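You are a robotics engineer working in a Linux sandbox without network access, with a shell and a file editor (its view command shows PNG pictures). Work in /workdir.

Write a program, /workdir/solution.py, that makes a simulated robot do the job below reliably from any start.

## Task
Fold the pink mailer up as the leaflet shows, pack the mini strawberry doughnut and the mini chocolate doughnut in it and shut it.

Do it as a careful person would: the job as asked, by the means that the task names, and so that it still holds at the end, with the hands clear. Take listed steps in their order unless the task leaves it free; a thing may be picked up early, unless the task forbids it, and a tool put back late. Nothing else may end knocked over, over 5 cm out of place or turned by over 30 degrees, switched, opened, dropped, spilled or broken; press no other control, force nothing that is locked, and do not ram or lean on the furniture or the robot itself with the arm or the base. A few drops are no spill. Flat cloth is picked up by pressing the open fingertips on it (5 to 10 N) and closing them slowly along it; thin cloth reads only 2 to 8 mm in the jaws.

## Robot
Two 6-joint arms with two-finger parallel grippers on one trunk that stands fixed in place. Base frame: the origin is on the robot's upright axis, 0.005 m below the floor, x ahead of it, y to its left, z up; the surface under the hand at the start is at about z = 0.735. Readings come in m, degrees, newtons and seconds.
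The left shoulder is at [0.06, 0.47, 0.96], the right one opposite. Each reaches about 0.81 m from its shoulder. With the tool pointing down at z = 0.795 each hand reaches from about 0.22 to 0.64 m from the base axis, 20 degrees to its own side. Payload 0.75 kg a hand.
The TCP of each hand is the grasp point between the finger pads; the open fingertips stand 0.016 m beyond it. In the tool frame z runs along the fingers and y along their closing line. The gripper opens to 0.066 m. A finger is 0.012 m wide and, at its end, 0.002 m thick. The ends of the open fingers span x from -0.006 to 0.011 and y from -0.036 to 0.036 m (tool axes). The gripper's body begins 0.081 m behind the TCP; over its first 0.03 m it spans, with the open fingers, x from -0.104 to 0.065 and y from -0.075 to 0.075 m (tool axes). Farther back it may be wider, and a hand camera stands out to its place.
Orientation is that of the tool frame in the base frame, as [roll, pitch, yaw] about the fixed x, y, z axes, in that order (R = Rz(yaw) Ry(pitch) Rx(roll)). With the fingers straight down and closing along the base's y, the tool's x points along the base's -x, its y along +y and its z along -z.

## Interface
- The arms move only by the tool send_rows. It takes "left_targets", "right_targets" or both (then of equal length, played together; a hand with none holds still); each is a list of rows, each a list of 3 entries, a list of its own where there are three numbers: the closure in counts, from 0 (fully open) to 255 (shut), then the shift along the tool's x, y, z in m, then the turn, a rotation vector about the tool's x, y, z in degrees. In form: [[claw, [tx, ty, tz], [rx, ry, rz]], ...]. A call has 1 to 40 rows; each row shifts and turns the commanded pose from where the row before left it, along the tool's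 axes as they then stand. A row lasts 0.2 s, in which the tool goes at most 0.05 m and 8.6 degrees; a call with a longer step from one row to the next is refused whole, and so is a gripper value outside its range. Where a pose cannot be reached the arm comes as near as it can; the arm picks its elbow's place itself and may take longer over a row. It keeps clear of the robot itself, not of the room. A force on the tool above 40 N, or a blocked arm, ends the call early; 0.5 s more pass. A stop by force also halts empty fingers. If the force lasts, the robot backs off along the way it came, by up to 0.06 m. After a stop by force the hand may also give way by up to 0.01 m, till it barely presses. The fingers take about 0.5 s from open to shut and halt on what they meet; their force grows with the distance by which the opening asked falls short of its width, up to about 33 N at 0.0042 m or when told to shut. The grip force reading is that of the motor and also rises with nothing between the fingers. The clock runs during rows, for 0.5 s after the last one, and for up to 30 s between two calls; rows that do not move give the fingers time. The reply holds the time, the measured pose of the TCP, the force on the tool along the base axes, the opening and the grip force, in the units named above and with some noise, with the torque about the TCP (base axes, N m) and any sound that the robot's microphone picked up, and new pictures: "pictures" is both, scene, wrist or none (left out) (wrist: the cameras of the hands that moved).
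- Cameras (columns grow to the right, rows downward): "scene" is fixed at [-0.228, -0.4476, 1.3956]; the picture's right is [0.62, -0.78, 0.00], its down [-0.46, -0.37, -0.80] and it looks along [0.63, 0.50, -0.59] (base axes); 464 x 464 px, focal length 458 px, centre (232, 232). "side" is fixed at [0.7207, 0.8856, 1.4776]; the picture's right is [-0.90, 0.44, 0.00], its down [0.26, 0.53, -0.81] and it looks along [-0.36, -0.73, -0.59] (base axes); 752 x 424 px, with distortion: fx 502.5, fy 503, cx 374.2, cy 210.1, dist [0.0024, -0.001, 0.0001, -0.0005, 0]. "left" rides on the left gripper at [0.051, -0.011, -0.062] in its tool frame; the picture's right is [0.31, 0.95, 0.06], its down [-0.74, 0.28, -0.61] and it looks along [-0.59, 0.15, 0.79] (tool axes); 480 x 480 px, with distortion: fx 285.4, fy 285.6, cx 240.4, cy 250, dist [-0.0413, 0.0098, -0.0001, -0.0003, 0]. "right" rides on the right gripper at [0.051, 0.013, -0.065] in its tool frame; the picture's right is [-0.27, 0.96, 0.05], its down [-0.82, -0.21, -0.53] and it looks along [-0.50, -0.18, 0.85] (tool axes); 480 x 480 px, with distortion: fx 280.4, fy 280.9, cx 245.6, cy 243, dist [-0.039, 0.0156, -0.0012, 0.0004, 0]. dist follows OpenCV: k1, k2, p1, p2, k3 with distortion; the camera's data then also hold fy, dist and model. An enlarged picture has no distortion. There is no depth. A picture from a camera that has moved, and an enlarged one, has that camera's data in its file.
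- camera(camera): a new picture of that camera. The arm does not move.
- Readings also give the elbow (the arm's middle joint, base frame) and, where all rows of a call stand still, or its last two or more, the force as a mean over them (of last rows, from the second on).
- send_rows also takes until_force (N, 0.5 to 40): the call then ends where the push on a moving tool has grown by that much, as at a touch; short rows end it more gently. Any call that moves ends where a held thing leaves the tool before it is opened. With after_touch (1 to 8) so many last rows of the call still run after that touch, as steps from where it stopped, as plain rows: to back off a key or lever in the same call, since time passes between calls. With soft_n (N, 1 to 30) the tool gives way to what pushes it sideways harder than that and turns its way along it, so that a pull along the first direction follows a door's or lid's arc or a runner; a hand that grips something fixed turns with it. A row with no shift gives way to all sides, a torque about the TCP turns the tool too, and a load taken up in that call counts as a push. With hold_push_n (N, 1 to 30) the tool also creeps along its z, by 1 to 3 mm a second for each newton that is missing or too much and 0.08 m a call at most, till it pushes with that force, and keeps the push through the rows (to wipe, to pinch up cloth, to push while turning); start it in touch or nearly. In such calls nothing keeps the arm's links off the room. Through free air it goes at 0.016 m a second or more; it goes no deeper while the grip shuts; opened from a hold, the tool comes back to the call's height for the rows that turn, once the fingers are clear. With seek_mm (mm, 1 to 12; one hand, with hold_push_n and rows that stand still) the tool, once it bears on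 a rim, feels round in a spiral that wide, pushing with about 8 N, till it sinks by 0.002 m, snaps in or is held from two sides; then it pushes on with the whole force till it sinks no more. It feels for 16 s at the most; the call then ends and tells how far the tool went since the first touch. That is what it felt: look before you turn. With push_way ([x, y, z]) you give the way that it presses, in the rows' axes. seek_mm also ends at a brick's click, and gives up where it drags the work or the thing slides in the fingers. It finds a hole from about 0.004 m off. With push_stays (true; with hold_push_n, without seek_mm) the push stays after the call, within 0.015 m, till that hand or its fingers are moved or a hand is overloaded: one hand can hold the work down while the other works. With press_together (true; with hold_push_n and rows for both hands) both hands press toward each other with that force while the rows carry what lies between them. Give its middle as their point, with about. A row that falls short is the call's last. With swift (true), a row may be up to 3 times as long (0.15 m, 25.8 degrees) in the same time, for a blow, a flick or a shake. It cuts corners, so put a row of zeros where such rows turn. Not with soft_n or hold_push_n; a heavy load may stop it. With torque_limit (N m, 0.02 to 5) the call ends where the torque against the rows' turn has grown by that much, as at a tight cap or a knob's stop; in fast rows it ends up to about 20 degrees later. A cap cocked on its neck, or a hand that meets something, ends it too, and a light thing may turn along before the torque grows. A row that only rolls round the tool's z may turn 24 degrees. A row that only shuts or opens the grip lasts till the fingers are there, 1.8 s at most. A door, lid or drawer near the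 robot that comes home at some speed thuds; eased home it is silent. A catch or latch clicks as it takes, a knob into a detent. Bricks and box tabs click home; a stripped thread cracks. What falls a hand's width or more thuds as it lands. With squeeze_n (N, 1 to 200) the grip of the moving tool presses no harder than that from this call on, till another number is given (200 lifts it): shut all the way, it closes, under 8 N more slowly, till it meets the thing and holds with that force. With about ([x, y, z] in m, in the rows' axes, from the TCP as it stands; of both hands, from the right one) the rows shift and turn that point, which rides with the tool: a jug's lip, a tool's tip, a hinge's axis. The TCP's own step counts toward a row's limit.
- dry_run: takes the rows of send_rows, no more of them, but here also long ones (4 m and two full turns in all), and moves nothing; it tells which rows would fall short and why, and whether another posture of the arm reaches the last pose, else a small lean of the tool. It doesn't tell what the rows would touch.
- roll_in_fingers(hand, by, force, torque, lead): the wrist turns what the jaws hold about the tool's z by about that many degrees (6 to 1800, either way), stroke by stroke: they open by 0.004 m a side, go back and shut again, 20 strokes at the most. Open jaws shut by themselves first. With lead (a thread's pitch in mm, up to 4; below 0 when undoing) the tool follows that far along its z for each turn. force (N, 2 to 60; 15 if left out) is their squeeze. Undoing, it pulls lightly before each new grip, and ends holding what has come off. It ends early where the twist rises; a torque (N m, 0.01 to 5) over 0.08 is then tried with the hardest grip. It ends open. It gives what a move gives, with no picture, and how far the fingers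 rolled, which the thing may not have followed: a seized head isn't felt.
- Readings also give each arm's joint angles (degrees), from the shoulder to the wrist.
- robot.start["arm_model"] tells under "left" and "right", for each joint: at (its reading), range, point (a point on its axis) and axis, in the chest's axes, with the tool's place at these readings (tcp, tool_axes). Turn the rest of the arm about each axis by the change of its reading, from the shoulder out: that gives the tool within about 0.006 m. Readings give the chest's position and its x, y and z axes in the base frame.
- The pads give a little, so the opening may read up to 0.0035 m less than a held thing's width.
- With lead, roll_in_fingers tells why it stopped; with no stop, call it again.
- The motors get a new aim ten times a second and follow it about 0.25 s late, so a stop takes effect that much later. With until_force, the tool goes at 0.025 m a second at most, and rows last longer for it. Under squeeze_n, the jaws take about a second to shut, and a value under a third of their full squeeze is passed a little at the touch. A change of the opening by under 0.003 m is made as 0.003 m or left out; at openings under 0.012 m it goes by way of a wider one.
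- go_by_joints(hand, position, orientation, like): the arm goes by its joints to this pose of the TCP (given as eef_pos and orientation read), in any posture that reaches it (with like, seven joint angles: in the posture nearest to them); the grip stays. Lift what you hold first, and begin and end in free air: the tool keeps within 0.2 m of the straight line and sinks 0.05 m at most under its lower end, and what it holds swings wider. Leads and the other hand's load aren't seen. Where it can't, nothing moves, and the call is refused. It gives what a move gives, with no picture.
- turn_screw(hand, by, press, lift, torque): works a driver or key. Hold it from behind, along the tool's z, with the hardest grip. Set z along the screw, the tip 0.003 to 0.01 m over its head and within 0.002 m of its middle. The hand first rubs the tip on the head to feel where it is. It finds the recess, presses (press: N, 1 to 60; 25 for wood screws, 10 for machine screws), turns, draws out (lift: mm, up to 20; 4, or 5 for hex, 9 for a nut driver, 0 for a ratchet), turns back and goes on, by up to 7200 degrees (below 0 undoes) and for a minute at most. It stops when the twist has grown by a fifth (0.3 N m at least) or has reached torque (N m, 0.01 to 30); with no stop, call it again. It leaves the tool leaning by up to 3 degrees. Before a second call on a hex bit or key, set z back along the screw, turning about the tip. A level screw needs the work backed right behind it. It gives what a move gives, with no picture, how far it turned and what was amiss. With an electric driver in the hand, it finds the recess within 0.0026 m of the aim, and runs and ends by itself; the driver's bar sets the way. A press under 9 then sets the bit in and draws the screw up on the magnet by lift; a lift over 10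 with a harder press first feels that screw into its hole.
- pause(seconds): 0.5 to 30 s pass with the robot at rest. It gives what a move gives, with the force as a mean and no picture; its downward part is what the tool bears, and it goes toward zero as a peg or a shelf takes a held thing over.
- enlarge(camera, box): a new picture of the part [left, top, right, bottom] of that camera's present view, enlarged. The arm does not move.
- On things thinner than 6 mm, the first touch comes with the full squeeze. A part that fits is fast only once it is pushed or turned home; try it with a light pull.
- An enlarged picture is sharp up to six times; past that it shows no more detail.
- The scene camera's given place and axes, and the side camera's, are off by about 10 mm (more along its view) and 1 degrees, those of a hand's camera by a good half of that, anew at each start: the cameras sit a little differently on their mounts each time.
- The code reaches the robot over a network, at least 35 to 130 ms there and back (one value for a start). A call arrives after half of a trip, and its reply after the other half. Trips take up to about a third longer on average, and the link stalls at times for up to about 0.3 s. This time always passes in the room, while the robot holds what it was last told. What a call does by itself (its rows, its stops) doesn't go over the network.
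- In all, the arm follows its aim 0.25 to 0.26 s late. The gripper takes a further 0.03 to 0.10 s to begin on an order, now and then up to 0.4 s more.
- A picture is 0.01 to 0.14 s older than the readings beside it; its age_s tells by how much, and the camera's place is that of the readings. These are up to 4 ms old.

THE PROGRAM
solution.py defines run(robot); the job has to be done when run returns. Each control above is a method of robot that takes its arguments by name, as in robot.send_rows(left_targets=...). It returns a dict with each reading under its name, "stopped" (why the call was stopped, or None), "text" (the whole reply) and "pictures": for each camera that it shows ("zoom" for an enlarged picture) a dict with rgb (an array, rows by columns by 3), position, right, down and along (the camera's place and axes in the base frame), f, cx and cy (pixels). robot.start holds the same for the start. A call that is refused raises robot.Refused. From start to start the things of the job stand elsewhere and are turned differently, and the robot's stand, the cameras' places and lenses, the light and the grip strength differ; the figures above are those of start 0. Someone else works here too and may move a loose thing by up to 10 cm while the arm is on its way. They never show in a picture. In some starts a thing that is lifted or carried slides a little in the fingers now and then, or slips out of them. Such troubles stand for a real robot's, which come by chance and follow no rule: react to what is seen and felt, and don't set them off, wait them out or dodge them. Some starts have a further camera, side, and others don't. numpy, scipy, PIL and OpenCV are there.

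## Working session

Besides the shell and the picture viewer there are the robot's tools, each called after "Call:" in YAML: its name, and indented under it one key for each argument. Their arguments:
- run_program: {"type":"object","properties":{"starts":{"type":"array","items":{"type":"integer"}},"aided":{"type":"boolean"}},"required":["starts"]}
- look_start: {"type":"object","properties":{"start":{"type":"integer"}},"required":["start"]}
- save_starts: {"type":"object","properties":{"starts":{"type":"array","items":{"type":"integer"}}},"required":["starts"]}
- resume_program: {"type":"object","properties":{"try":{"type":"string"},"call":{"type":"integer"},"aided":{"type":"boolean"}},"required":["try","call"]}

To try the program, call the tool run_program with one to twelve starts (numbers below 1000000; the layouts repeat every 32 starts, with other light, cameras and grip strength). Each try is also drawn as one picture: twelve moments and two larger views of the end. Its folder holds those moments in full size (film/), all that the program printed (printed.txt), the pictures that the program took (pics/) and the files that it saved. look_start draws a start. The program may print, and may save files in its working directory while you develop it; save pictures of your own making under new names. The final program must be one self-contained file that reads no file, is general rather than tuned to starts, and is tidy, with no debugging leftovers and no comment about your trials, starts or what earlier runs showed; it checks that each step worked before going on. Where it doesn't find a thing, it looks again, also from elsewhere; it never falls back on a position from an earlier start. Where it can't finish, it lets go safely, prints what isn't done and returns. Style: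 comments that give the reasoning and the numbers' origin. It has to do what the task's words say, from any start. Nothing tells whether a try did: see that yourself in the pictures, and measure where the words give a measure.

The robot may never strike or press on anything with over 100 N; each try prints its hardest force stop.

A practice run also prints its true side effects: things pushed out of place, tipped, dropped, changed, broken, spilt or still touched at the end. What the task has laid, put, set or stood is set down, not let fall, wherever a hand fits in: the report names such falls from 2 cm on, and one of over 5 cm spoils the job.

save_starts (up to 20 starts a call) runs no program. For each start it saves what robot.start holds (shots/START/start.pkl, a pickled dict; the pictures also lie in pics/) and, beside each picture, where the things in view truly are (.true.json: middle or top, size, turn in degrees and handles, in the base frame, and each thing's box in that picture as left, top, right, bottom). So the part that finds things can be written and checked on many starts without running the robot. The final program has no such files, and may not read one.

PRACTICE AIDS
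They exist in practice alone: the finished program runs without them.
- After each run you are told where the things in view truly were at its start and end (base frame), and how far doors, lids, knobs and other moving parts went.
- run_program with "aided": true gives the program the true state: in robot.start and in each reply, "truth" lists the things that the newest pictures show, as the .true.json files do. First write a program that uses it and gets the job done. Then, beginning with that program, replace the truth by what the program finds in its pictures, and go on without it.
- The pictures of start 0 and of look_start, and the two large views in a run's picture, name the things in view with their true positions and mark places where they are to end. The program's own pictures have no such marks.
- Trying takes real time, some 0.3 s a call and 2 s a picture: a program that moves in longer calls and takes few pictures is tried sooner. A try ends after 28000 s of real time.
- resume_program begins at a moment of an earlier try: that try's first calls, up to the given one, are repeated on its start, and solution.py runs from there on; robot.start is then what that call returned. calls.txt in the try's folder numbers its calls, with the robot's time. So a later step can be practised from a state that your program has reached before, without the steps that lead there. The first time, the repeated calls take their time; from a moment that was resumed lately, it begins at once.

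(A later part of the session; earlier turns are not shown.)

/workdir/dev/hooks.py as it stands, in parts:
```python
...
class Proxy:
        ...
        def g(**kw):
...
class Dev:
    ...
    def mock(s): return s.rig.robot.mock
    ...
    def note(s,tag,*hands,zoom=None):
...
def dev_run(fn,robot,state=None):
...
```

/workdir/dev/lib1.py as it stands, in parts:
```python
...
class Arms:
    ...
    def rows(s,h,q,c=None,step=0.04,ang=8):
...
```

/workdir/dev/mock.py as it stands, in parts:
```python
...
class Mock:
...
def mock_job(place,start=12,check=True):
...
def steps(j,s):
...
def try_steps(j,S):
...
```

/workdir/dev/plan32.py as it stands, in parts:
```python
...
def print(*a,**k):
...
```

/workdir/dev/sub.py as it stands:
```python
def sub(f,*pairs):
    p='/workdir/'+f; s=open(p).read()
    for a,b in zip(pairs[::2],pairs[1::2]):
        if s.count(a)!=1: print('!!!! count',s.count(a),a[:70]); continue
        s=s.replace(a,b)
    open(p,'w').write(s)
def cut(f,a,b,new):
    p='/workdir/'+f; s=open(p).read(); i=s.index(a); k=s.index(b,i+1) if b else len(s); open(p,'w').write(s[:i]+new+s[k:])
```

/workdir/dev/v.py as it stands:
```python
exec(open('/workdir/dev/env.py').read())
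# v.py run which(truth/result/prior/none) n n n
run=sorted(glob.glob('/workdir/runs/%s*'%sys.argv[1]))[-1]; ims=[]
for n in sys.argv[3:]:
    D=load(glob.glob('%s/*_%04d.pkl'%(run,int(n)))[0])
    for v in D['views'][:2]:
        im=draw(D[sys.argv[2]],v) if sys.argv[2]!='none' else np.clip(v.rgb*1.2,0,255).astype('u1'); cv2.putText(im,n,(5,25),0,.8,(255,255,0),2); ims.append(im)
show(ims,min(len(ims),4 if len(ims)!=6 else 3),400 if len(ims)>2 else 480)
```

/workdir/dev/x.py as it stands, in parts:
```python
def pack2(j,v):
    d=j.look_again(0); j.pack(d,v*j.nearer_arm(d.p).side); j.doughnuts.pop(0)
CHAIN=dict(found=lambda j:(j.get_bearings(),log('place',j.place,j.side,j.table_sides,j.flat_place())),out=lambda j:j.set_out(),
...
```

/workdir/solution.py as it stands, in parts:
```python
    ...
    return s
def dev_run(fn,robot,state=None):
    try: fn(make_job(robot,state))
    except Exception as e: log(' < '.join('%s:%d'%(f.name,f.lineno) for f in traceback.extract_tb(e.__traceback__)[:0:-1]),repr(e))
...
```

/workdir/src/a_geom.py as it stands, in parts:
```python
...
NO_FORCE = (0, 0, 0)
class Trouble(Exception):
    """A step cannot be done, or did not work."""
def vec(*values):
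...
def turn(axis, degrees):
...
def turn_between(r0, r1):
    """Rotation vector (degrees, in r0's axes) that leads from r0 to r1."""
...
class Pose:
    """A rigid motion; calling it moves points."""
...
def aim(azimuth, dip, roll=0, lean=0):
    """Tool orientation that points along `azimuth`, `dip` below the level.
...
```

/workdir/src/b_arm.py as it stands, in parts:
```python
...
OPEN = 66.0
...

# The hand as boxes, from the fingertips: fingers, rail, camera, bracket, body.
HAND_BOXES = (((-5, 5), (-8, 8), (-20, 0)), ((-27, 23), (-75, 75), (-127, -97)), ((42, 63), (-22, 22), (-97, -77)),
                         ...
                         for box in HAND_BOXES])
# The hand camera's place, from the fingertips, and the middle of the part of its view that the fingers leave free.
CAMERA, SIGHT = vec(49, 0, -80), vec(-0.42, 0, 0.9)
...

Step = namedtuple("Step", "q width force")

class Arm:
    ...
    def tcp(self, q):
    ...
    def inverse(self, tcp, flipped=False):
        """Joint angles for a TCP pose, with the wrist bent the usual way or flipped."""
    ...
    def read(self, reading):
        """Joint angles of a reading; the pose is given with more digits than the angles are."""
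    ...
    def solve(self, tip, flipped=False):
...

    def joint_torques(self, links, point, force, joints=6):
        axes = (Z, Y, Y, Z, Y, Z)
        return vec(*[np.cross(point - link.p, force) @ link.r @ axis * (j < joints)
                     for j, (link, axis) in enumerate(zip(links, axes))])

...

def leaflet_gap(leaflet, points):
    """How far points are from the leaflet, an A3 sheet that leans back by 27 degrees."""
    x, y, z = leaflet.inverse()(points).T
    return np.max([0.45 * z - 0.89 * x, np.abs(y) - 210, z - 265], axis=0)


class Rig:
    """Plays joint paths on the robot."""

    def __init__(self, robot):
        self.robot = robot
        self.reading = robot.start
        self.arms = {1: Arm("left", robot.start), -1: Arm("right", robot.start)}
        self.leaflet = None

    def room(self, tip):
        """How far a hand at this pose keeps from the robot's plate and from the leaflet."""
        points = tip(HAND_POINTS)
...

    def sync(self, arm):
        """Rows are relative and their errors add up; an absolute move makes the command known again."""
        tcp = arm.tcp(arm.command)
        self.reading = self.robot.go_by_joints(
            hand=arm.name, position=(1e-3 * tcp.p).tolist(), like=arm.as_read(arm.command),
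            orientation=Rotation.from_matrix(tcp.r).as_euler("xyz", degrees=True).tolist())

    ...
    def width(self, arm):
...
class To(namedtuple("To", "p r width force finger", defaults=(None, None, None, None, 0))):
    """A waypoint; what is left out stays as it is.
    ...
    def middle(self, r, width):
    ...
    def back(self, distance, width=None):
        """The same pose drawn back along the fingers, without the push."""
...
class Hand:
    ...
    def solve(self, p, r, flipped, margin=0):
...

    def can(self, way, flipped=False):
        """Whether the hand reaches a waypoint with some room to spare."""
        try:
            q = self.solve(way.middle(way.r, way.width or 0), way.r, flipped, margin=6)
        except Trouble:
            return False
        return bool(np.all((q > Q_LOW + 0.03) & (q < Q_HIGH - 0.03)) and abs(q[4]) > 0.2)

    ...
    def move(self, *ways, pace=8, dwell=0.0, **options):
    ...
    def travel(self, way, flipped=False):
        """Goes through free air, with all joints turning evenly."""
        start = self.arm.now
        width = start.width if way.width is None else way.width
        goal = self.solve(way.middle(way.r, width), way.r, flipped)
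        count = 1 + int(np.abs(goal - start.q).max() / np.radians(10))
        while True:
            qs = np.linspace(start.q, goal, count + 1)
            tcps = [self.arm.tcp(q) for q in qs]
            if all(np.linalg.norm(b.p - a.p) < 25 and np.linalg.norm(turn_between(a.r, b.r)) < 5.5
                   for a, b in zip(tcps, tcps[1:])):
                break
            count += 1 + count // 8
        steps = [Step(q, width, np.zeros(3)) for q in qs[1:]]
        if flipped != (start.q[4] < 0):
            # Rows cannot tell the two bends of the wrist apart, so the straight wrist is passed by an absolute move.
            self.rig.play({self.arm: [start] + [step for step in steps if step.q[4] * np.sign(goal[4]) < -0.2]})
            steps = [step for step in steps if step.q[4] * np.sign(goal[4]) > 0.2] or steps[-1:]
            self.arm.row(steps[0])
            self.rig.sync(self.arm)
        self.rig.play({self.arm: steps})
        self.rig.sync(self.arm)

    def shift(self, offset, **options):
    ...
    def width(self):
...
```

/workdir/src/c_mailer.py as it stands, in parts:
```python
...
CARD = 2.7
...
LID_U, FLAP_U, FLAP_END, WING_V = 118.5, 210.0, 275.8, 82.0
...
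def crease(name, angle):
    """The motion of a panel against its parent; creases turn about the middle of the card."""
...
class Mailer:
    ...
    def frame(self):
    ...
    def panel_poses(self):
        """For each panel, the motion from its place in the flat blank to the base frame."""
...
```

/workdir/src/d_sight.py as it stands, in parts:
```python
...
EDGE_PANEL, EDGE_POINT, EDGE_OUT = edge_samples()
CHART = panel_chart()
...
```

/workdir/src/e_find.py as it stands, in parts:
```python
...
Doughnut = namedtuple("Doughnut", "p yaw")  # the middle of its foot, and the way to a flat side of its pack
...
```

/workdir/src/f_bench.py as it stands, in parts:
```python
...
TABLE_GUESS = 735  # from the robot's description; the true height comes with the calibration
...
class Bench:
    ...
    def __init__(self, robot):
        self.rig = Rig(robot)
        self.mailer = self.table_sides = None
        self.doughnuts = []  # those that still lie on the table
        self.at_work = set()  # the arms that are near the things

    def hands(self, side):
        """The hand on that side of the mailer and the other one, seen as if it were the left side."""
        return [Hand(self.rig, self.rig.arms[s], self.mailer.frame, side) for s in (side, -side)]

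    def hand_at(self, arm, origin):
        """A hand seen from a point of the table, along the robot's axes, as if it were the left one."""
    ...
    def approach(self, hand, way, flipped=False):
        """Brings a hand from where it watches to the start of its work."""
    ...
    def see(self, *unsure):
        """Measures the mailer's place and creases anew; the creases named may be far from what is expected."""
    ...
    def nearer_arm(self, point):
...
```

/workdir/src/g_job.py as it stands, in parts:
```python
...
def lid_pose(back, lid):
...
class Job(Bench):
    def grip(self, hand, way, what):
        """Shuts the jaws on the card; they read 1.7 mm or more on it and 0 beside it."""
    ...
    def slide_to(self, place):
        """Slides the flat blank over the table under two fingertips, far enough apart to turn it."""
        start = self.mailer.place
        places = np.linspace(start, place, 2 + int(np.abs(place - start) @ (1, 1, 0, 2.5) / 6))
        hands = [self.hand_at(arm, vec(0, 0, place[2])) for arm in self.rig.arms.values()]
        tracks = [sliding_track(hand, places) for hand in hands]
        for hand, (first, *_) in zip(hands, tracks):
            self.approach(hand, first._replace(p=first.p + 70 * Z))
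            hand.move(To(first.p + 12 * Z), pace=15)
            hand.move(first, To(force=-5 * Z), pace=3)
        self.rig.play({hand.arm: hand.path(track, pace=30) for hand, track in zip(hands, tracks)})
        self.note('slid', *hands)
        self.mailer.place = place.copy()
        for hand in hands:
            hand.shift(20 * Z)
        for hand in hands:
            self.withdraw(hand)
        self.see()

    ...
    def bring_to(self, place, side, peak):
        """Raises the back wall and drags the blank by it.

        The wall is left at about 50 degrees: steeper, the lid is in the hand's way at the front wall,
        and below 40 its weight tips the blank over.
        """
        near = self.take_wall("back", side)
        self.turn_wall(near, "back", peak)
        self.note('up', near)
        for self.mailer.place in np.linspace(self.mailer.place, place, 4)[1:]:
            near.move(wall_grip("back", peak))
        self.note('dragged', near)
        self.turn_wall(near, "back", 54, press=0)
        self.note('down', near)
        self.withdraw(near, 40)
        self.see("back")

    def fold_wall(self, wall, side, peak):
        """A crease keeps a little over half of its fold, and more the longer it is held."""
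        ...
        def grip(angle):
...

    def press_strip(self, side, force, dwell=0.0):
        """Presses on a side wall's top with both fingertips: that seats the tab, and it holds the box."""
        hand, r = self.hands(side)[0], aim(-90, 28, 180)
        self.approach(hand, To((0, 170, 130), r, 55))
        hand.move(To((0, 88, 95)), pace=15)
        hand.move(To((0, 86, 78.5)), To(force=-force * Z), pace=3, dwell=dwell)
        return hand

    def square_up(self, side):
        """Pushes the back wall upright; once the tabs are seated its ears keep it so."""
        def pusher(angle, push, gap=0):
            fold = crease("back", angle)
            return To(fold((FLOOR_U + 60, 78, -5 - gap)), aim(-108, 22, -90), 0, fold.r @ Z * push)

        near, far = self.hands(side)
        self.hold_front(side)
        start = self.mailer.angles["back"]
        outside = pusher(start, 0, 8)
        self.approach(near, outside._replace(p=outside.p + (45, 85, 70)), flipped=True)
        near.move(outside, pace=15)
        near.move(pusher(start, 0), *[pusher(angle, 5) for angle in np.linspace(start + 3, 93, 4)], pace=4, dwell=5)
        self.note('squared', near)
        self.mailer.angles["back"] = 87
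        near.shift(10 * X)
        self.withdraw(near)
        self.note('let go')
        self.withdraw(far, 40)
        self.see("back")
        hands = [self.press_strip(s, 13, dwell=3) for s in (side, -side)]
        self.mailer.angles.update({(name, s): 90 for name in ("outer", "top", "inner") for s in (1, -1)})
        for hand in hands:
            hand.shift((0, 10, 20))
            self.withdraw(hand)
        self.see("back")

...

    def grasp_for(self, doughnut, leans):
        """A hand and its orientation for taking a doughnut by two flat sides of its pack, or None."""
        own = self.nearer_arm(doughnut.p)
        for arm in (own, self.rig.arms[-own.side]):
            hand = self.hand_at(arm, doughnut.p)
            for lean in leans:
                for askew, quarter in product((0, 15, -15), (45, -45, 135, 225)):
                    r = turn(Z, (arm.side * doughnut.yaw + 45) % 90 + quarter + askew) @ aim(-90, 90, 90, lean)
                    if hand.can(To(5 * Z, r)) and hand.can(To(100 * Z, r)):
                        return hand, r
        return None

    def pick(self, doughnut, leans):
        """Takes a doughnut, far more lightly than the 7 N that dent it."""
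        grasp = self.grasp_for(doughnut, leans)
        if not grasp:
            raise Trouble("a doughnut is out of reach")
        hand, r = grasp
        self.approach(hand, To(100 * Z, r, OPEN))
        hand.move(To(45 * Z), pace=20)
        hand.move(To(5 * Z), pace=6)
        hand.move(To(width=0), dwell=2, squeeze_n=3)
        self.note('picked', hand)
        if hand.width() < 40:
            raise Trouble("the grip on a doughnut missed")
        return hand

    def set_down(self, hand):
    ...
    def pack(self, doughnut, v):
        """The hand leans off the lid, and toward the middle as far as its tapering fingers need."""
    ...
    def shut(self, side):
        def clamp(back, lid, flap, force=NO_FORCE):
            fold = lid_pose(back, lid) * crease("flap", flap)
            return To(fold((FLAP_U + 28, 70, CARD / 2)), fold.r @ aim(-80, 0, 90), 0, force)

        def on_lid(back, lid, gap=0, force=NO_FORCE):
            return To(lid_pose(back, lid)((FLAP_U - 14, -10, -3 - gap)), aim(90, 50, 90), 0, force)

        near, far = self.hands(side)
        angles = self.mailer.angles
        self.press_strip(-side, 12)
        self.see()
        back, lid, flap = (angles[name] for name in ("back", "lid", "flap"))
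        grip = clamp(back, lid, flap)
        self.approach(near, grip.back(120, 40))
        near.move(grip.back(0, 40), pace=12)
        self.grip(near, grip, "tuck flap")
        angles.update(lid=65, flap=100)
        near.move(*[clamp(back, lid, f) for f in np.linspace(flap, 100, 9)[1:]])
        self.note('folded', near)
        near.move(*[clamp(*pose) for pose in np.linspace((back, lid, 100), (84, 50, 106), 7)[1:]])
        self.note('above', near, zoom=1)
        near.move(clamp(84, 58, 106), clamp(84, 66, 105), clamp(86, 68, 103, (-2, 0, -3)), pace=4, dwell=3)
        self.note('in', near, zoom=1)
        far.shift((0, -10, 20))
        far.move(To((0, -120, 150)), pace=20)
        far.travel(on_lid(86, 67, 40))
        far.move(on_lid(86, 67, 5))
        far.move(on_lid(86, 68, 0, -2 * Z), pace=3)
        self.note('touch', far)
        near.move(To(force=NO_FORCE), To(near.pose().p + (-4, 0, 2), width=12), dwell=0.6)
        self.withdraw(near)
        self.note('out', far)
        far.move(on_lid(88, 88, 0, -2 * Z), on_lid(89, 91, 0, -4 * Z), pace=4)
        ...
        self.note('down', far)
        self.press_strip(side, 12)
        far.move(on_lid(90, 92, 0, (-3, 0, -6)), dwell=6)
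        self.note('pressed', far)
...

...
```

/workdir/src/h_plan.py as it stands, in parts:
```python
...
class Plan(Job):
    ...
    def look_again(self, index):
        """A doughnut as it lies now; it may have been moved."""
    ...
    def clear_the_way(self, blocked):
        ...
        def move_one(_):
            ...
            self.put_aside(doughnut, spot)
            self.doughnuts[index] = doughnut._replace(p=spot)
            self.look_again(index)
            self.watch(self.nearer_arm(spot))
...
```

View /workdir/pics/m.png

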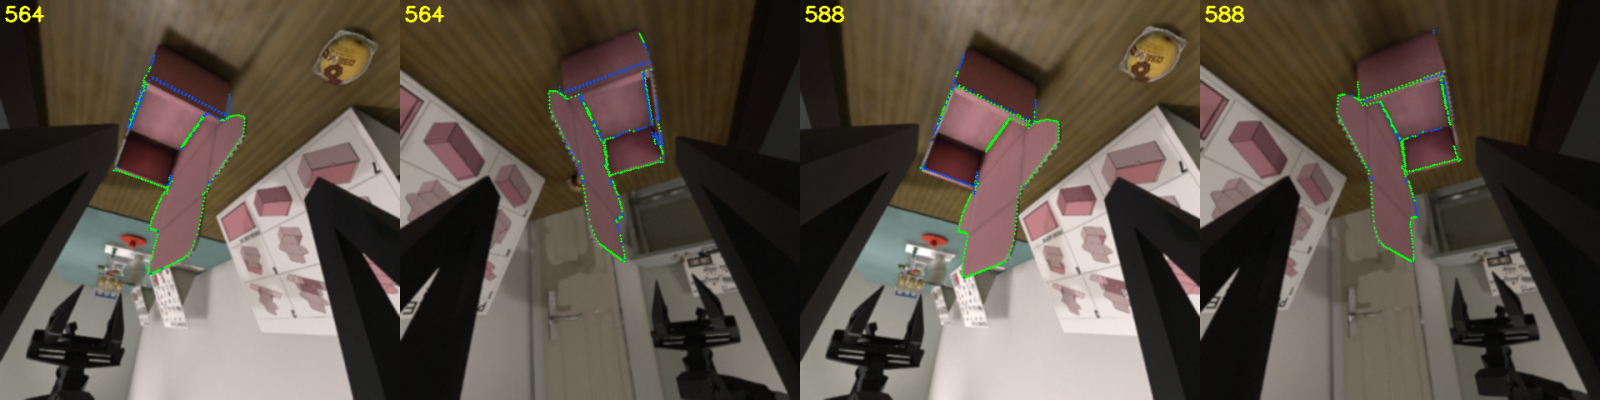

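View /workdir/runs/057_start25/film.png

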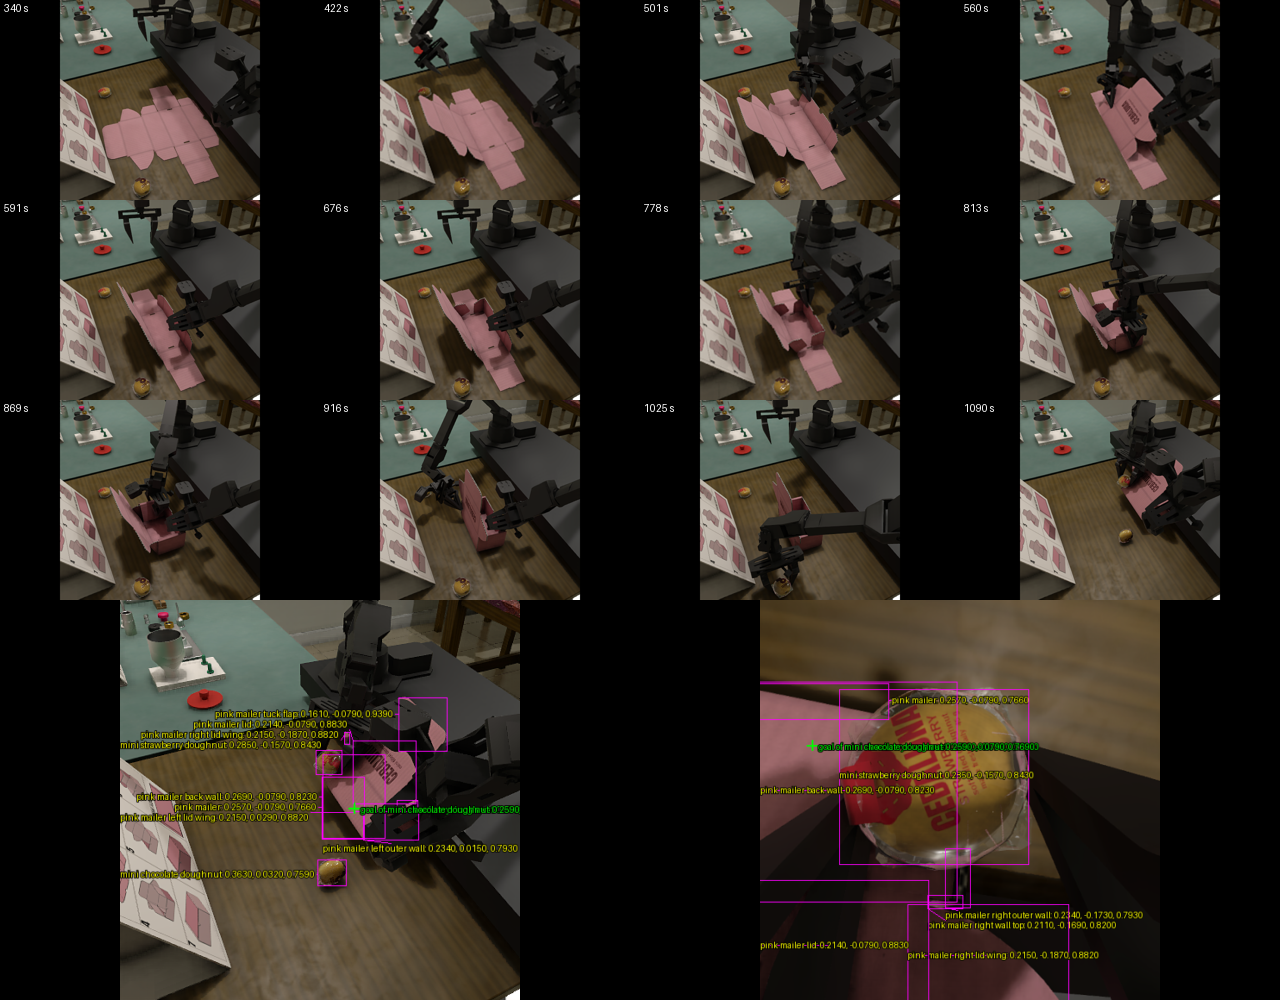

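```bash
cd /workdir
cat > /tmp/e.py <<'E'
exec(open('/workdir/dev/sub.py').read())
cut('src/b_arm.py','# The hand as boxes','# The hand camera','''# The hand as boxes, from the fingertips: rail, camera, bracket, body and wrist.
HAND_BOXES = np.array([((-27, 23), (-75, 75), (-127, -97)), ((42, 63), (-22, 22), (-97, -77)),
                       ((-106, -62), (-25, 25), (-160, -110)), ((-37, 33), (-35, 35), (-236, -127))], float)
HAND_POINTS = np.vstack([np.stack(np.meshgrid(*[np.linspace(*span, 4) for span in box]), -1).reshape(-1, 3)
                         for box in HAND_BOXES] + [np.zeros(3)])
''')
sub('src/b_arm.py','''def leaflet_gap(''','''def hand_gap(tip, width, points):
    """How far a hand, with its tapering fingers and what may be between them, keeps from the points."""
    half = width / 2
    fingers = [((-x, x), (-y, y), z) for x, y, z in (
        (max(half, 9), half + 6, (-25, 0)), (19, half + 20, (-60, -25)), (28, half + 28, (-97, -60)))]
    boxes, local = np.vstack([HAND_BOXES, fingers]), tip.inverse()(points)[:, None]
    return np.maximum(boxes[..., 0] - local, local - boxes[..., 1]).max(2).min()


def leaflet_gap(''','''        self.leaflet = None

''','''        self.leaflet = None
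        self.things = things

''','''    """Plays joint paths on the robot."""

    def __init__(self, robot):''','''    """Plays joint paths on the robot. things() gives the table's height and points on what stands on it."""

    def __init__(self, robot, things):''','''    def sync(self, arm):''','''    def clearance(self, arm, width):
        """A function of the joint angles: how far the hand then keeps from everything."""
        table, points = self.things()
        other = self.arms[-arm.side]
        points = np.vstack([points, other.tip(other.now.q)(HAND_POINTS)])

        def gap(q):
            tip = arm.tip(q)
            return min(self.room(tip), hand_gap(tip, width, points), tip(HAND_POINTS)[:, 2].min() - table)

        return gap

    def route(self, arm, goal, width):
        """Joint angles that lead to the goal 20 mm clear of everything, by the shortest detour that is needed."""
        start, gap = arm.now.q, self.clearance(arm, width)
        needed, best = min(20, gap(start) - 3, gap(goal) - 3), (-np.inf, None)
        for offset, share in product(DETOURS, (0.5, 0.2, 0.8)):
            via = start + share * (goal - start)
            try:
                via = arm.solve(Pose(offset * (1, arm.side, 1)) * arm.tip(via), via[4] < 0) if offset.any() else via
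            except Trouble:
                continue
            qs, least = np.vstack([arm.between(start, via, 2), arm.between(via, goal, 2)]), np.inf
            for q in qs:
                least = min(least, gap(q))
                if least <= best[0]:
                    break
            else:
                best = least, via
            if best[0] >= needed:
                break
        return np.vstack([arm.between(start, best[1]), arm.between(best[1], goal)])

    def sync(self, arm):''','''    def joint_torques(''','''    def between(self, start, goal, stride=1):
        """Even steps of the joints, each short enough for `stride` rows."""
        count = 1 + int(np.abs(goal - start).max() / np.radians(10 * stride))
        while True:
            qs = np.linspace(start, goal, count + 1)
            tcps = [self.tcp(q) for q in qs]
            excess = max(max(np.linalg.norm(b.p - a.p) / 25, np.linalg.norm(turn_between(a.r, b.r)) / 5.5)
                         for a, b in zip(tcps, tcps[1:])) / stride
            if excess < 1:
                return qs[1:]
            count = 1 + int(count * excess)

    def joint_torques(''','''Step = namedtuple''','''# Ways round an obstacle for the left hand, shortest first; going up counts double, as what is carried stays low.
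DETOURS = sorted((vec(*d) for d in product((0, -60, -120, 60), (0, 70, 140), (0, 50, 110))),
                 key=lambda d: np.linalg.norm(d * (1, 1, 2)))

Step = namedtuple''','''    def can(self, way, flipped=False):
        """Whether the hand reaches a waypoint with some room to spare."""''','''    def gap(self, way):
        """How far the hand keeps from everything at a waypoint."""
        return self.rig.clearance(self.arm, way.width)(self.solve(way.middle(way.r, way.width), way.r, False))

    def can(self, way, flipped=False):
        """Whether the hand reaches a waypoint with some room to spare."""''')
cut('src/b_arm.py','        count = 1 + int(np.abs(goal - start.q)','        if flipped != (start','''        steps = [Step(q, width, np.zeros(3)) for q in self.rig.route(self.arm, goal, max(width, self.width()))]
''')
sub('src/f_bench.py','Rig(robot)','Rig(robot, self.things)','''    def hands(self, side):''','''    def things(self):
        if not self.mailer:
            return TABLE_GUESS, np.zeros((0, 3))
        poses = list(self.mailer.panel_poses().values())
        card = [pose(np.insert(12 * np.argwhere(CHART[::12, ::12] == k) - 300, 2, 0, axis=1))
                for k, pose in enumerate(poses)]
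        rims = [pose(EDGE_POINT[EDGE_PANEL == k][::3]) for k, pose in enumerate(poses)]
        packs = [doughnut.p + turn(Z, a) @ (30, 0, 22) for doughnut in self.doughnuts for a in range(0, 360, 45)]
        return self.mailer.place[2], np.vstack(card + rims + packs)

    def hands(self, side):''')
cut('src/g_job.py','    def grasp_for(','    def pick(','''    def grasp_for(self, doughnut, leans):
        """A hand and its orientation for taking a doughnut by two flat sides of its pack, or None."""
        own, lying = self.nearer_arm(doughnut.p), self.doughnuts
        self.doughnuts = [other for other in lying if other is not doughnut]
        grasps = ((self.hand_at(arm, doughnut.p),
                   turn(Z, (arm.side * doughnut.yaw + 45) % 90 + quarter + askew) @ aim(-90, 90, 90, lean))
                  for arm, lean, askew, quarter in product((own, self.rig.arms[-own.side]), leans, (0, 15, -15),
                                                           (-45, 45, 135, 225)))
        grasp = next(((hand, r) for hand, r in grasps if hand.can(To(5 * Z, r)) and hand.can(To(70 * Z, r))
                      and all(hand.gap(To(z * Z, r, OPEN)) > 6 for z in (22, 70))), None)
        self.doughnuts = lying
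        return grasp

''')
sub('src/g_job.py','''        self.approach(hand, To(100 * Z, r, OPEN))
        hand.move(To(45 * Z), pace=20)
''','''        self.approach(hand, To(70 * Z, r, OPEN))
''','''            raise Trouble("the grip on a doughnut missed")
''','''            raise Trouble("the grip on a doughnut missed")
        self.doughnuts = [other for other in self.doughnuts if other is not doughnut]
''','aim(-90, 28, 180)','aim(-90, 26, 180)','To((0, 88, 95))','To((0, 84, 95))','To((0, 86, 78.5))','To((0, 83, 78.5))',
'''        self.see("back")
        hands = [self.press_strip(s, 13, dwell=3) for s in (side, -side)]
''','''        for s in (side, -side):
            self.see("back")
            self.press_strip(s, 13, dwell=3)
        self.note('seated', near, far)
''','''        for hand in hands:
            hand.shift((0, 10, 20))
''','''        for hand in (far, near):
            hand.shift(20 * Z)
''')
sub('src/h_plan.py','''            self.doughnuts[index] = doughnut._replace(p=spot)
            self.look_again(index)''','''            self.doughnuts.append(doughnut._replace(p=spot))
            self.look_again(-1)''')
sub('dev/x.py','; j.doughnuts.pop(0)','')
E
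python3 /tmp/e.py; cat > /tmp/b.py <<'E'
exec(open('/workdir/dev/mock.py').read())
j=mock_job((354,0,735,0)); A=j.mailer.angles; A.update(back=50); t=time.time()
print(try_steps(j,steps(j,1)[:10]+[lambda:j.pack(Doughnut(j.mailer.frame()((136,194,0)),270),38)]),j.rig.robot.rows,time.time()-t)
E
python3 /tmp/b.py | sort | uniq -c | cut -c1-150;  dev/go "'057_start25/roll2'"
```

```text
      1 !! scoop_wall:117 left platform 14 brk
      1 !! square_up:270 left card 3 Lw/rail
      2 !! turn_wall:141 left table 3 rail
      1 [] 2244 22.70907735824585
```

Call:
resume_program:
  try: "057_start25"
  call: 537
  aided: true

```text
start 25: the program ran to its end; ended at 1351 s after 250 calls; force stops 0; side effects: none; picture: runs/058_start25/film.png
truly, at the start (base frame, m): pink mailer middle [0.289, -0.044, 0.735], turned -125.0 degrees; mini strawberry doughnut middle [0.447, -0.284, 0.748], turned -93.0 degrees; pink mailer inside top [0.293, -0.047, 0.737], turned -125.0 degrees; mini chocolate doughnut middle [0.452, 0.17, 0.748], turned -166.0 degrees; pink mailer right lid wing middle [0.361, -0.226, 0.735], turned to 0.0 degrees (shut 90.0, open 0.0); pink mailer right back ear middle [0.292, -0.182, 0.735], turned to 0.0 degrees (shut 90.0, open 0.0); pink mailer lid middle [0.424, -0.139, 0.735], turned to -0.0 degrees (shut 90.0, open 0.0); pink mailer back wall middle [0.357, -0.092, 0.735], turned to -0.0 degrees (shut 90.0, open 0.0); pink mailer tuck flap middle [0.487, -0.184, 0.735], turned to -0.0 degrees (shut 90.0, open 0.0); pink mailer right outer wall middle [0.215, -0.15, 0.735], turned to -0.0 degrees (shut 90.0, open 0.0); pink mailer left front ear middle [0.287, 0.093, 0.735], turned to -0.0 degrees (shut 90.0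, open 0.0); pink mailer right wall top middle [0.193, -0.182, 0.735], turned to -0.0 degrees (shut 90.0, open 0.0); pink mailer front wall middle [0.222, 0.003, 0.735], turned to 0.0 degrees (shut 90.0, open 0.0); pink mailer left outer wall middle [0.364, 0.061, 0.735], turned to -0.0 degrees (shut 90.0, open 0.0); pink mailer left lid wing middle [0.485, -0.05, 0.735], turned to 0.0 degrees (shut 90.0, open 0.0); pink mailer right inner wall middle [0.171, -0.213, 0.735], turned to -0.0 degrees (shut 90.0, open 0.0)
truly, at the end (base frame, m): pink mailer middle [0.345, -0.012, 0.735], turned -76.0 degrees; mini chocolate doughnut middle [0.341, 0.036, 0.751], turned -159.0 degrees; pink mailer left wall top middle [0.323, 0.076, 0.806], turned to 94.8 degrees (shut 90.0, open 0.0); pink mailer left lid wing middle [0.321, 0.063, 0.812], turned to 96.9 degrees (shut 90.0, open 0.0); pink mailer right wall top middle [0.367, -0.099, 0.806], turned to 94.9 degrees (shut 90.0, open 0.0); pink mailer right lid wing middle [0.359, -0.089, 0.812], turned to 98.7 degrees (shut 90.0, open 0.0); pink mailer left outer wall middle [0.322, 0.079, 0.771], turned to 89.6 degrees (shut 90.0, open 0.0); pink mailer lid middle [0.354, -0.01, 0.833], turned to 53.3 degrees (shut 90.0, open 0.0); pink mailer right front ear middle [0.341, -0.106, 0.769], turned to 89.4 degrees (shut 90.0, open 0.0); pink mailer right outer wall middle [0.368, -0.103, 0.771], turned to 89.6 degrees (shut 90.0, open 0.0); pink mailer tuck flap middle [0.288, -0.026, 0.852], turned to 50.6 degrees (shut 90.0, open 0.0); pink mailer right inner wall middle [0.366, -0.096, 0.771], turned to 84.5 degrees (shut 90.0, open 0.0); pink mailer back wall middle [0.391, -0.001, 0.771], turned to 90.8 degrees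 (shut 90.0, open 0.0); pink mailer front wall middle [0.299, -0.023, 0.771], turned to 90.6 degrees (shut 90.0, open 0.0); leaflet middle [0.671, -0.076, 0.866], turned -88.0 degrees
truly, parts that move: pink mailer right lid wing turns from 90 (shut) to 0 (open) degrees: 0 at the start, -0.8 to 168.3 on the way, 98.7 at the end; pink mailer right back ear turns from 90 (shut) to 0 (open) degrees: 0 at the start, -2.7 to 154.2 on the way, 89.4 at the end; pink mailer lid turns from 90 (shut) to 0 (open) degrees: -0 at the start, -1.5 to 86.4 on the way, 53.3 at the end; pink mailer back wall turns from 90 (shut) to 0 (open) degrees: -0 at the start, -0 to 136.5 on the way, 90.8 at the end; pink mailer tuck flap turns from 90 (shut) to 0 (open) degrees: -0 at the start, -0 to 106.2 on the way, 50.6 at the end; pink mailer right outer wall turns from 90 (shut) to 0 (open) degrees: -0 at the start, -0 to 90.4 on the way, 89.6 at the end; pink mailer left front ear turns from 90 (shut) to 0 (open) degrees: -0 at the start, -0.9 to 166.6 on the way, 89.4 at the end; pink mailer right wall top turns from 90 (shut) to 0 (open) degrees: -0 at the start, -0 to 98.5 on the way, 94.9 at the end
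```

```bash
cd /workdir; dev/last
```

```text
/workdir/runs/058_start25
 squared#545 e[-9 -3 -5] w0.0 | (356.5 -20.3 -3.4) tilt4 front=91 back=90
 let go#555 | (357.0 -19.9 -3.2) tilt3 
square_up#564 0.72 (358.6 -19.7 -2.4) ERR [1.4 -0.4 0.1] Ro-7
square_up#571 0.71 (361.3 -20.1 0.7) tilt1 Rt=95 Ri=84 ERR [-0.4 -5.1 0.1]
 RESCUED
 seated#577 e[0 -1 -2] w54.4 e[-1 1 -2] w54.7 | (361.2 -20.7 0.6) Lw=-6 Lt=90 Li=89
square_up#593 0.76 (362.0 -20.4 0.6) Lw=-1 ERR [-1.5 -0.7 -0.1]
SAVED box 593
nut [502 171] [502 171 270]
 picked#605 e[-1 1 -2] w53.8 | (361.5 -20.4 0.6) lid=-2
 in#612 e[-0 -1 1] w53.1 | (360.9 -20.5 0.3) 
pack#624 0.77 (358.4 -20.3 0.6) ERR [-1.4 0 0.1] Lo-7
SAVED pack1 624
nut [506 -297] [506 -297 0]
 picked#636 e[0 -1 -2] w50.6 | (358.5 -20.3 0.6) 
 in#643 e[-2 0 -3] w50.6 | (354.9 -20.3 0.3) 
pack#655 0.74 (352.5 -20.4 0.6) ERR [-1.4 -0.5 0.1]
SAVED pack2 655
fold_wing#664 0.59 (353.4 -20.6 0.6) tilt1 ERR [-1.4 -1.5 0.4] flap+5
fold_wing#686 0.69 (353.5 -21.0 0.6) Rw=99 ERR Lo-7
SAVED wing1 686
fold_wing#695 0.64 (354.8 -21.0 0.9) tilt1 lid=0 ERR 
fold_wing#717 0.64 (354.1 -21.0 1.5) Lw=98 ERR 
SAVED wing2 717
shut#724 0.62 (354.7 -22.1 0.9) Lt=95 Li=84 ERR 
 folded#731 e[-1 -1 1] w1.9 | (355.5 -21.6 1.8) lid=3 flap=97 Lw=101
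 above#734 e[-3 -1 1] w1.9 | (356.7 -20.9 2.7) lid=44 flap=105 Lw=123
 in#739 e[8 -1 22] w4.5 | (356.1 -20.7 2.7) Lw=131
 touch#749 e[11 1 12] w0.0 | (355.2 -19.0 2.9) tilt2 front=88 lid=49 Lw=98
 out#757 e[1 0 -1] w0.0 | (352.1 -14.2 12.7) front=89 lid=61 flap=63
 down#760 e[2 0 2] w0.0 | (348.8 -12.8 12.6) lid=85 flap=54
 pressed#767 e[1 0 3] w0.0 | (347.1 -12.7 13.6) front=91 flap=45 Lw=97
shut#783 0.57 (346.8 -12.7 13.7) lid=53 flap=51 ERR [-0.7 -1.3 -0.1] flap+39
 end#785 | (346.8 -12.7 13.7) 
SAVED end 787
```

```bash
cd /workdir && cat > /tmp/e.py <<'E'
exec(open('/workdir/dev/sub.py').read())
cut('src/g_job.py','    def press_strip(','    def square_up','''    def press_strip(self, side, seat=False):
        """Presses on a side wall's top with both fingertips.

        On its inner edge that seats the tab; farther out it holds the box and leaves room for the lid.
        """
        hand, r = self.hands(side)[0], aim(-90, 26, 180)
        u, v, width = (-2, 83, 46) if seat else (-8, 87.5, 44)
        self.approach(hand, To((u, 150, 120), r, width))
        hand.move(To((u, v, 92)), pace=15)
        hand.move(To((u, v, 78.5)), To(force=-13 * Z), pace=3, dwell=3 * seat)

''')
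sub('src/g_job.py','self.press_strip(s, 13, dwell=3)','self.press_strip(s, seat=True)','self.press_strip(-side, 12)','self.press_strip(-side)','self.press_strip(side, 12)','self.press_strip(side)',
'(84, 50, 106), 7)','(86, 46, 111), 7)','clamp(84, 58, 106), clamp(84, 66, 105), clamp(86, 68, 103,','clamp(86, 55, 111), clamp(86, 63, 109), clamp(88, 66, 105,')
E
python3 /tmp/e.py; dev/go "'058_start25/wing2'"
```

```text
(no output)
```

Call:
resume_program:
  try: "058_start25"
  call: 717
  aided: true

```text
start 25: the program ran to its end; ended at 1351 s after 70 calls; force stops 0; side effects: none; picture: runs/059_start25/film.png
truly, at the start (base frame, m): pink mailer middle [0.289, -0.044, 0.735], turned -125.0 degrees; mini strawberry doughnut middle [0.447, -0.284, 0.748], turned -93.0 degrees; pink mailer inside top [0.293, -0.047, 0.737], turned -125.0 degrees; mini chocolate doughnut middle [0.452, 0.17, 0.748], turned -166.0 degrees; pink mailer right lid wing middle [0.361, -0.226, 0.735], turned to 0.0 degrees (shut 90.0, open 0.0); pink mailer right back ear middle [0.292, -0.182, 0.735], turned to 0.0 degrees (shut 90.0, open 0.0); pink mailer lid middle [0.424, -0.139, 0.735], turned to -0.0 degrees (shut 90.0, open 0.0); pink mailer back wall middle [0.357, -0.092, 0.735], turned to -0.0 degrees (shut 90.0, open 0.0); pink mailer tuck flap middle [0.487, -0.184, 0.735], turned to -0.0 degrees (shut 90.0, open 0.0); pink mailer right outer wall middle [0.215, -0.15, 0.735], turned to -0.0 degrees (shut 90.0, open 0.0); pink mailer left front ear middle [0.287, 0.093, 0.735], turned to -0.0 degrees (shut 90.0, open 0.0); pink mailer right wall top middle [0.193, -0.182, 0.735], turned to -0.0 degrees (shut 90.0, open 0.0); pink mailer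 front wall middle [0.222, 0.003, 0.735], turned to 0.0 degrees (shut 90.0, open 0.0); pink mailer left outer wall middle [0.364, 0.061, 0.735], turned to -0.0 degrees (shut 90.0, open 0.0); pink mailer left lid wing middle [0.485, -0.05, 0.735], turned to 0.0 degrees (shut 90.0, open 0.0); pink mailer right inner wall middle [0.171, -0.213, 0.735], turned to -0.0 degrees (shut 90.0, open 0.0)
truly, at the end (base frame, m): pink mailer middle [0.363, -0.009, 0.735], turned -76.0 degrees; mini strawberry doughnut middle [0.36, -0.041, 0.751], turned -77.0 degrees; mini chocolate doughnut middle [0.335, 0.035, 0.751], turned -157.0 degrees; pink mailer left wall top middle [0.342, 0.078, 0.806], turned to 94.8 degrees (shut 90.0, open 0.0); pink mailer left lid wing middle [0.339, 0.068, 0.811], turned to 92.2 degrees (shut 90.0, open 0.0); pink mailer right wall top middle [0.385, -0.097, 0.806], turned to 94.7 degrees (shut 90.0, open 0.0); pink mailer right lid wing middle [0.377, -0.086, 0.811], turned to 98.8 degrees (shut 90.0, open 0.0); pink mailer left outer wall middle [0.341, 0.082, 0.771], turned to 89.6 degrees (shut 90.0, open 0.0); pink mailer tuck flap middle [0.305, -0.023, 0.852], turned to 48.7 degrees (shut 90.0, open 0.0); pink mailer lid middle [0.372, -0.007, 0.833], turned to 53.6 degrees (shut 90.0, open 0.0); pink mailer right front ear middle [0.359, -0.103, 0.769], turned to 89.4 degrees (shut 90.0, open 0.0); pink mailer right outer wall middle [0.386, -0.1, 0.771], turned to 89.6 degrees (shut 90.0, open 0.0); pink mailer right inner wall middle [0.384, -0.093, 0.771], turned to 84.7 degrees (shut 90.0, open 0.0); pink mailer back wall middle [0.409, 0.002, 0.771], turned to 91.0 degrees (shut 90.0, open 0.0); pink mailer front wall middle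 [0.318, -0.02, 0.771], turned to 90.7 degrees (shut 90.0, open 0.0); leaflet middle [0.671, -0.076, 0.866], turned -88.0 degrees
truly, parts that move: pink mailer right lid wing turns from 90 (shut) to 0 (open) degrees: 0 at the start, -0.8 to 168.3 on the way, 98.8 at the end; pink mailer right back ear turns from 90 (shut) to 0 (open) degrees: 0 at the start, 0 to 89.9 on the way, 89.4 at the end; pink mailer lid turns from 90 (shut) to 0 (open) degrees: -0 at the start, -1.9 to 86.9 on the way, 53.6 at the end; pink mailer back wall turns from 90 (shut) to 0 (open) degrees: -0 at the start, -0 to 91.1 on the way, 91 at the end; pink mailer tuck flap turns from 90 (shut) to 0 (open) degrees: -0 at the start, -0 to 105.9 on the way, 48.7 at the end; pink mailer right outer wall turns from 90 (shut) to 0 (open) degrees: -0 at the start, -0 to 89.8 on the way, 89.6 at the end; pink mailer left front ear turns from 90 (shut) to 0 (open) degrees: -0 at the start, -0 to 89.4 on the way, 89.4 at the end; pink mailer right wall top turns from 90 (shut) to 0 (open) degrees: -0 at the start, -0 to 95 on the way, 94.7 at the end
```

```bash
cd /workdir; dev/last 6 300
```

```text
/workdir/runs/059_start25
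shut#724 0.62 (354.1 -21.0 1.5) Lt=95 Li=85 ERR 
 folded#731 e[-1 -1 0] w1.9 | (356.0 -20.2 2.7) lid=3 flap=96
 above#734 e[-2 -1 -2] w1.9 | (358.5 -18.8 4.3) lid=44 flap=106 Lw=100
 in#739 e[9 -1 22] w5.1 | (358.1 -18.5 4.2) tilt1 lid=49 Lw=105
 touch#749 e[-1 -0 -2] w0.0 | (361.4 -17.4 6.4) tilt17 lid=65 flap=86 Lw=98
 out#757 e[-1 -0 -2] w0.0 | (367.6 -15.9 5.6) tilt13 flap=61
 down#760 e[4 1 6] w0.0 | (362.8 -16.8 5.3) tilt18 lid=86 flap=50 Lw=92
 pressed#767 e[-1 2 3] w0.0 | (360.4 -12.8 14.3) tilt6 flap=37
shut#783 0.57 (365.3 -10.0 13.4) lid=54 flap=49 ERR flap+41 Lw+5
 end#785 | (365.3 -10.0 13.4) 
SAVED end 787
```

View /workdir/pics/m.png

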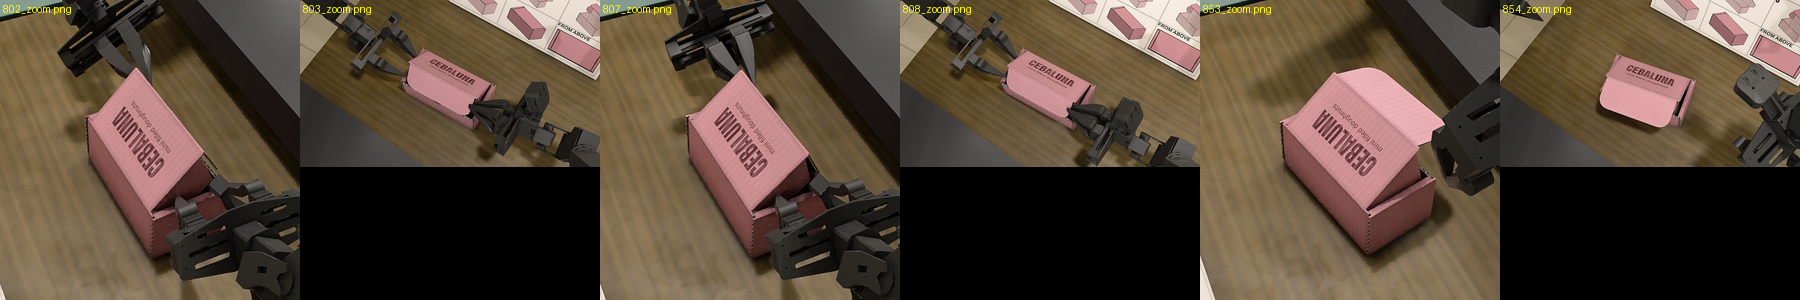

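```bash
cd /workdir
dev/mk <<'E'
def exp(j):
    def clamp(back, lid, flap, force=NO_FORCE):
        fold = lid_pose(back, lid) * crease("flap", flap)
        return To(fold((FLAP_U + 28, 70, CARD / 2)), fold.r @ aim(-80, 0, 90), 0, force)
    near,far=j.hands(j.side); A=j.mailer.angles
    j.approach(far, To((-4, 150, 120), aim(-90,26,180), 60)); far.move(To((-4, 87.5, 92)), pace=15); far.move(To((-4, 87.5, 78.5)), To(force=-22 * Z), pace=3)
    j.see(); b,l,f=[A[k] for k in('back','lid','flap')]; g=clamp(b,l,f)
    j.approach(near,g.back(120,40)); near.move(g.back(0,40),pace=12); j.grip(near,g,'flap')
    P=[(b,l,f),(b,l,100),(91,35,100),(91,35,112),(91,35,118),(91,35,124),(91,35,110),(85,41,110),(79,47,110),(73,53,110),(79,53,110),(80,62,110),(84,68,106)]
    for a,c in zip(P,P[1:]):
        near.move(*[clamp(*p) for p in np.linspace(a,c,2+int(abs(np.subtract(a,c)).max()/10))[1:]],pace=5,dwell=.6); j.note(str(c),near,far)
def run(robot): dev_run(exp,robot,'058_start25/wing2')
E
```

```text
(no output)
```

Call:
resume_program:
  try: "058_start25"
  call: 717
  aided: true

```text
start 25: the program ran to its end; ended at 1235 s after 0 calls; force stops 0; side effects: none; picture: runs/060_start25/film.png
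truly, at the start (base frame, m): pink mailer middle [0.289, -0.044, 0.735], turned -125.0 degrees; mini strawberry doughnut middle [0.447, -0.284, 0.748], turned -93.0 degrees; pink mailer inside top [0.293, -0.047, 0.737], turned -125.0 degrees; mini chocolate doughnut middle [0.452, 0.17, 0.748], turned -166.0 degrees; pink mailer right lid wing middle [0.361, -0.226, 0.735], turned to 0.0 degrees (shut 90.0, open 0.0); pink mailer right back ear middle [0.292, -0.182, 0.735], turned to 0.0 degrees (shut 90.0, open 0.0); pink mailer lid middle [0.424, -0.139, 0.735], turned to -0.0 degrees (shut 90.0, open 0.0); pink mailer back wall middle [0.357, -0.092, 0.735], turned to -0.0 degrees (shut 90.0, open 0.0); pink mailer tuck flap middle [0.487, -0.184, 0.735], turned to -0.0 degrees (shut 90.0, open 0.0); pink mailer right outer wall middle [0.215, -0.15, 0.735], turned to -0.0 degrees (shut 90.0, open 0.0); pink mailer left front ear middle [0.287, 0.093, 0.735], turned to -0.0 degrees (shut 90.0, open 0.0); pink mailer right wall top middle [0.193, -0.182, 0.735], turned to -0.0 degrees (shut 90.0, open 0.0); pink mailer front wall middle [0.222, 0.003, 0.735], turned to 0.0 degrees (shut 90.0, open 0.0); pink mailer left outer wall middle [0.364, 0.061, 0.735], turned to -0.0 degrees (shut 90.0, open 0.0); pink mailer left lid wing middle [0.485, -0.05, 0.735], turned to 0.0 degrees (shut 90.0, open 0.0); pink mailer right inner wall middle [0.171, -0.213, 0.735], turned to -0.0 degrees (shut 90.0, open 0.0)
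truly, at the end (base frame, m): pink mailer middle [0.352, -0.02, 0.735], turned -88.0 degrees; mini strawberry doughnut middle [0.352, -0.049, 0.751], turned -88.0 degrees; pink mailer inside top [0.356, -0.02, 0.737], turned -88.0 degrees; mini chocolate doughnut middle [0.354, 0.029, 0.751], turned -169.0 degrees; pink mailer left lid wing middle [0.373, 0.058, 0.851], turned to 98.5 degrees (shut 90.0, open 0.0); pink mailer right lid wing middle [0.377, -0.098, 0.851], turned to 99.0 degrees (shut 90.0, open 0.0); pink mailer left wall top middle [0.349, 0.07, 0.806], turned to 90.3 degrees (shut 90.0, open 0.0); pink mailer right wall top middle [0.355, -0.111, 0.806], turned to 94.8 degrees (shut 90.0, open 0.0); pink mailer tuck flap middle [0.401, -0.019, 0.93], turned to -0.0 degrees (shut 90.0, open 0.0); pink mailer left outer wall middle [0.349, 0.073, 0.771], turned to 89.6 degrees (shut 90.0, open 0.0); pink mailer right outer wall middle [0.355, -0.114, 0.771], turned to 89.6 degrees (shut 90.0, open 0.0); pink mailer left inner wall middle [0.35, 0.066, 0.772], turned to 89.2 degrees (shut 90.0, open 0.0); pink mailer right front ear middle [0.328, -0.111, 0.769], turned to 89.4 degrees (shut 90.0, open 0.0); pink mailer right inner wall middle [0.355, -0.107, 0.771], turned to 84.6 degrees (shut 90.0, open 0.0); pink mailer left front ear middle [0.323, 0.069, 0.769], turned to 89.4 degrees (shut 90.0, open 0.0); pink mailer right back ear middle [0.382, -0.11, 0.769], turned to 89.4 degrees (shut 90.0, open 0.0)
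truly, parts that move: pink mailer right lid wing turns from 90 (shut) to 0 (open) degrees: 0 at the start, 0 to 99 on the way, 99 at the end; pink mailer right back ear turns from 90 (shut) to 0 (open) degrees: 0 at the start, 0 to 89.4 on the way, 89.4 at the end; pink mailer lid turns from 90 (shut) to 0 (open) degrees: -0 at the start, -0 to -0 on the way, -0 at the end; pink mailer back wall turns from 90 (shut) to 0 (open) degrees: -0 at the start, -0 to -0 on the way, -0 at the end; pink mailer tuck flap turns from 90 (shut) to 0 (open) degrees: -0 at the start, -0 to -0 on the way, -0 at the end; pink mailer right outer wall turns from 90 (shut) to 0 (open) degrees: -0 at the start, -0 to 89.6 on the way, 89.6 at the end; pink mailer left front ear turns from 90 (shut) to 0 (open) degrees: -0 at the start, -0 to 89.4 on the way, 89.4 at the end; pink mailer right wall top turns from 90 (shut) to 0 (open) degrees: -0 at the start, -0 to 94.8 on the way, 94.8 at the end
```

```bash
cd /workdir; dev/last 6 300
```

```text
/workdir/runs/060_start25
solve:169 < solve:361 < travel:405 < approach:1044 < exp:1824 Trouble('the left hand cannot reach [354 -171 856] (joints [-70 79 13 31 148 35])')
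```

```bash
cd /workdir && cat > dev/dry.py <<'E'
exec(open('/workdir/dev/mock.py').read())
s=open('/workdir/solution.py').read(); exec(s[s.index('def dev_run'):]); run(Mock())
E
sed -i 's/near,far=j.hands(j.side); A=/near=j.hands(j.side)[0]; far=j.hands(-j.side)[0]; A=/' solution.py; python3 dev/dry.py
```

```text
(no output)
```

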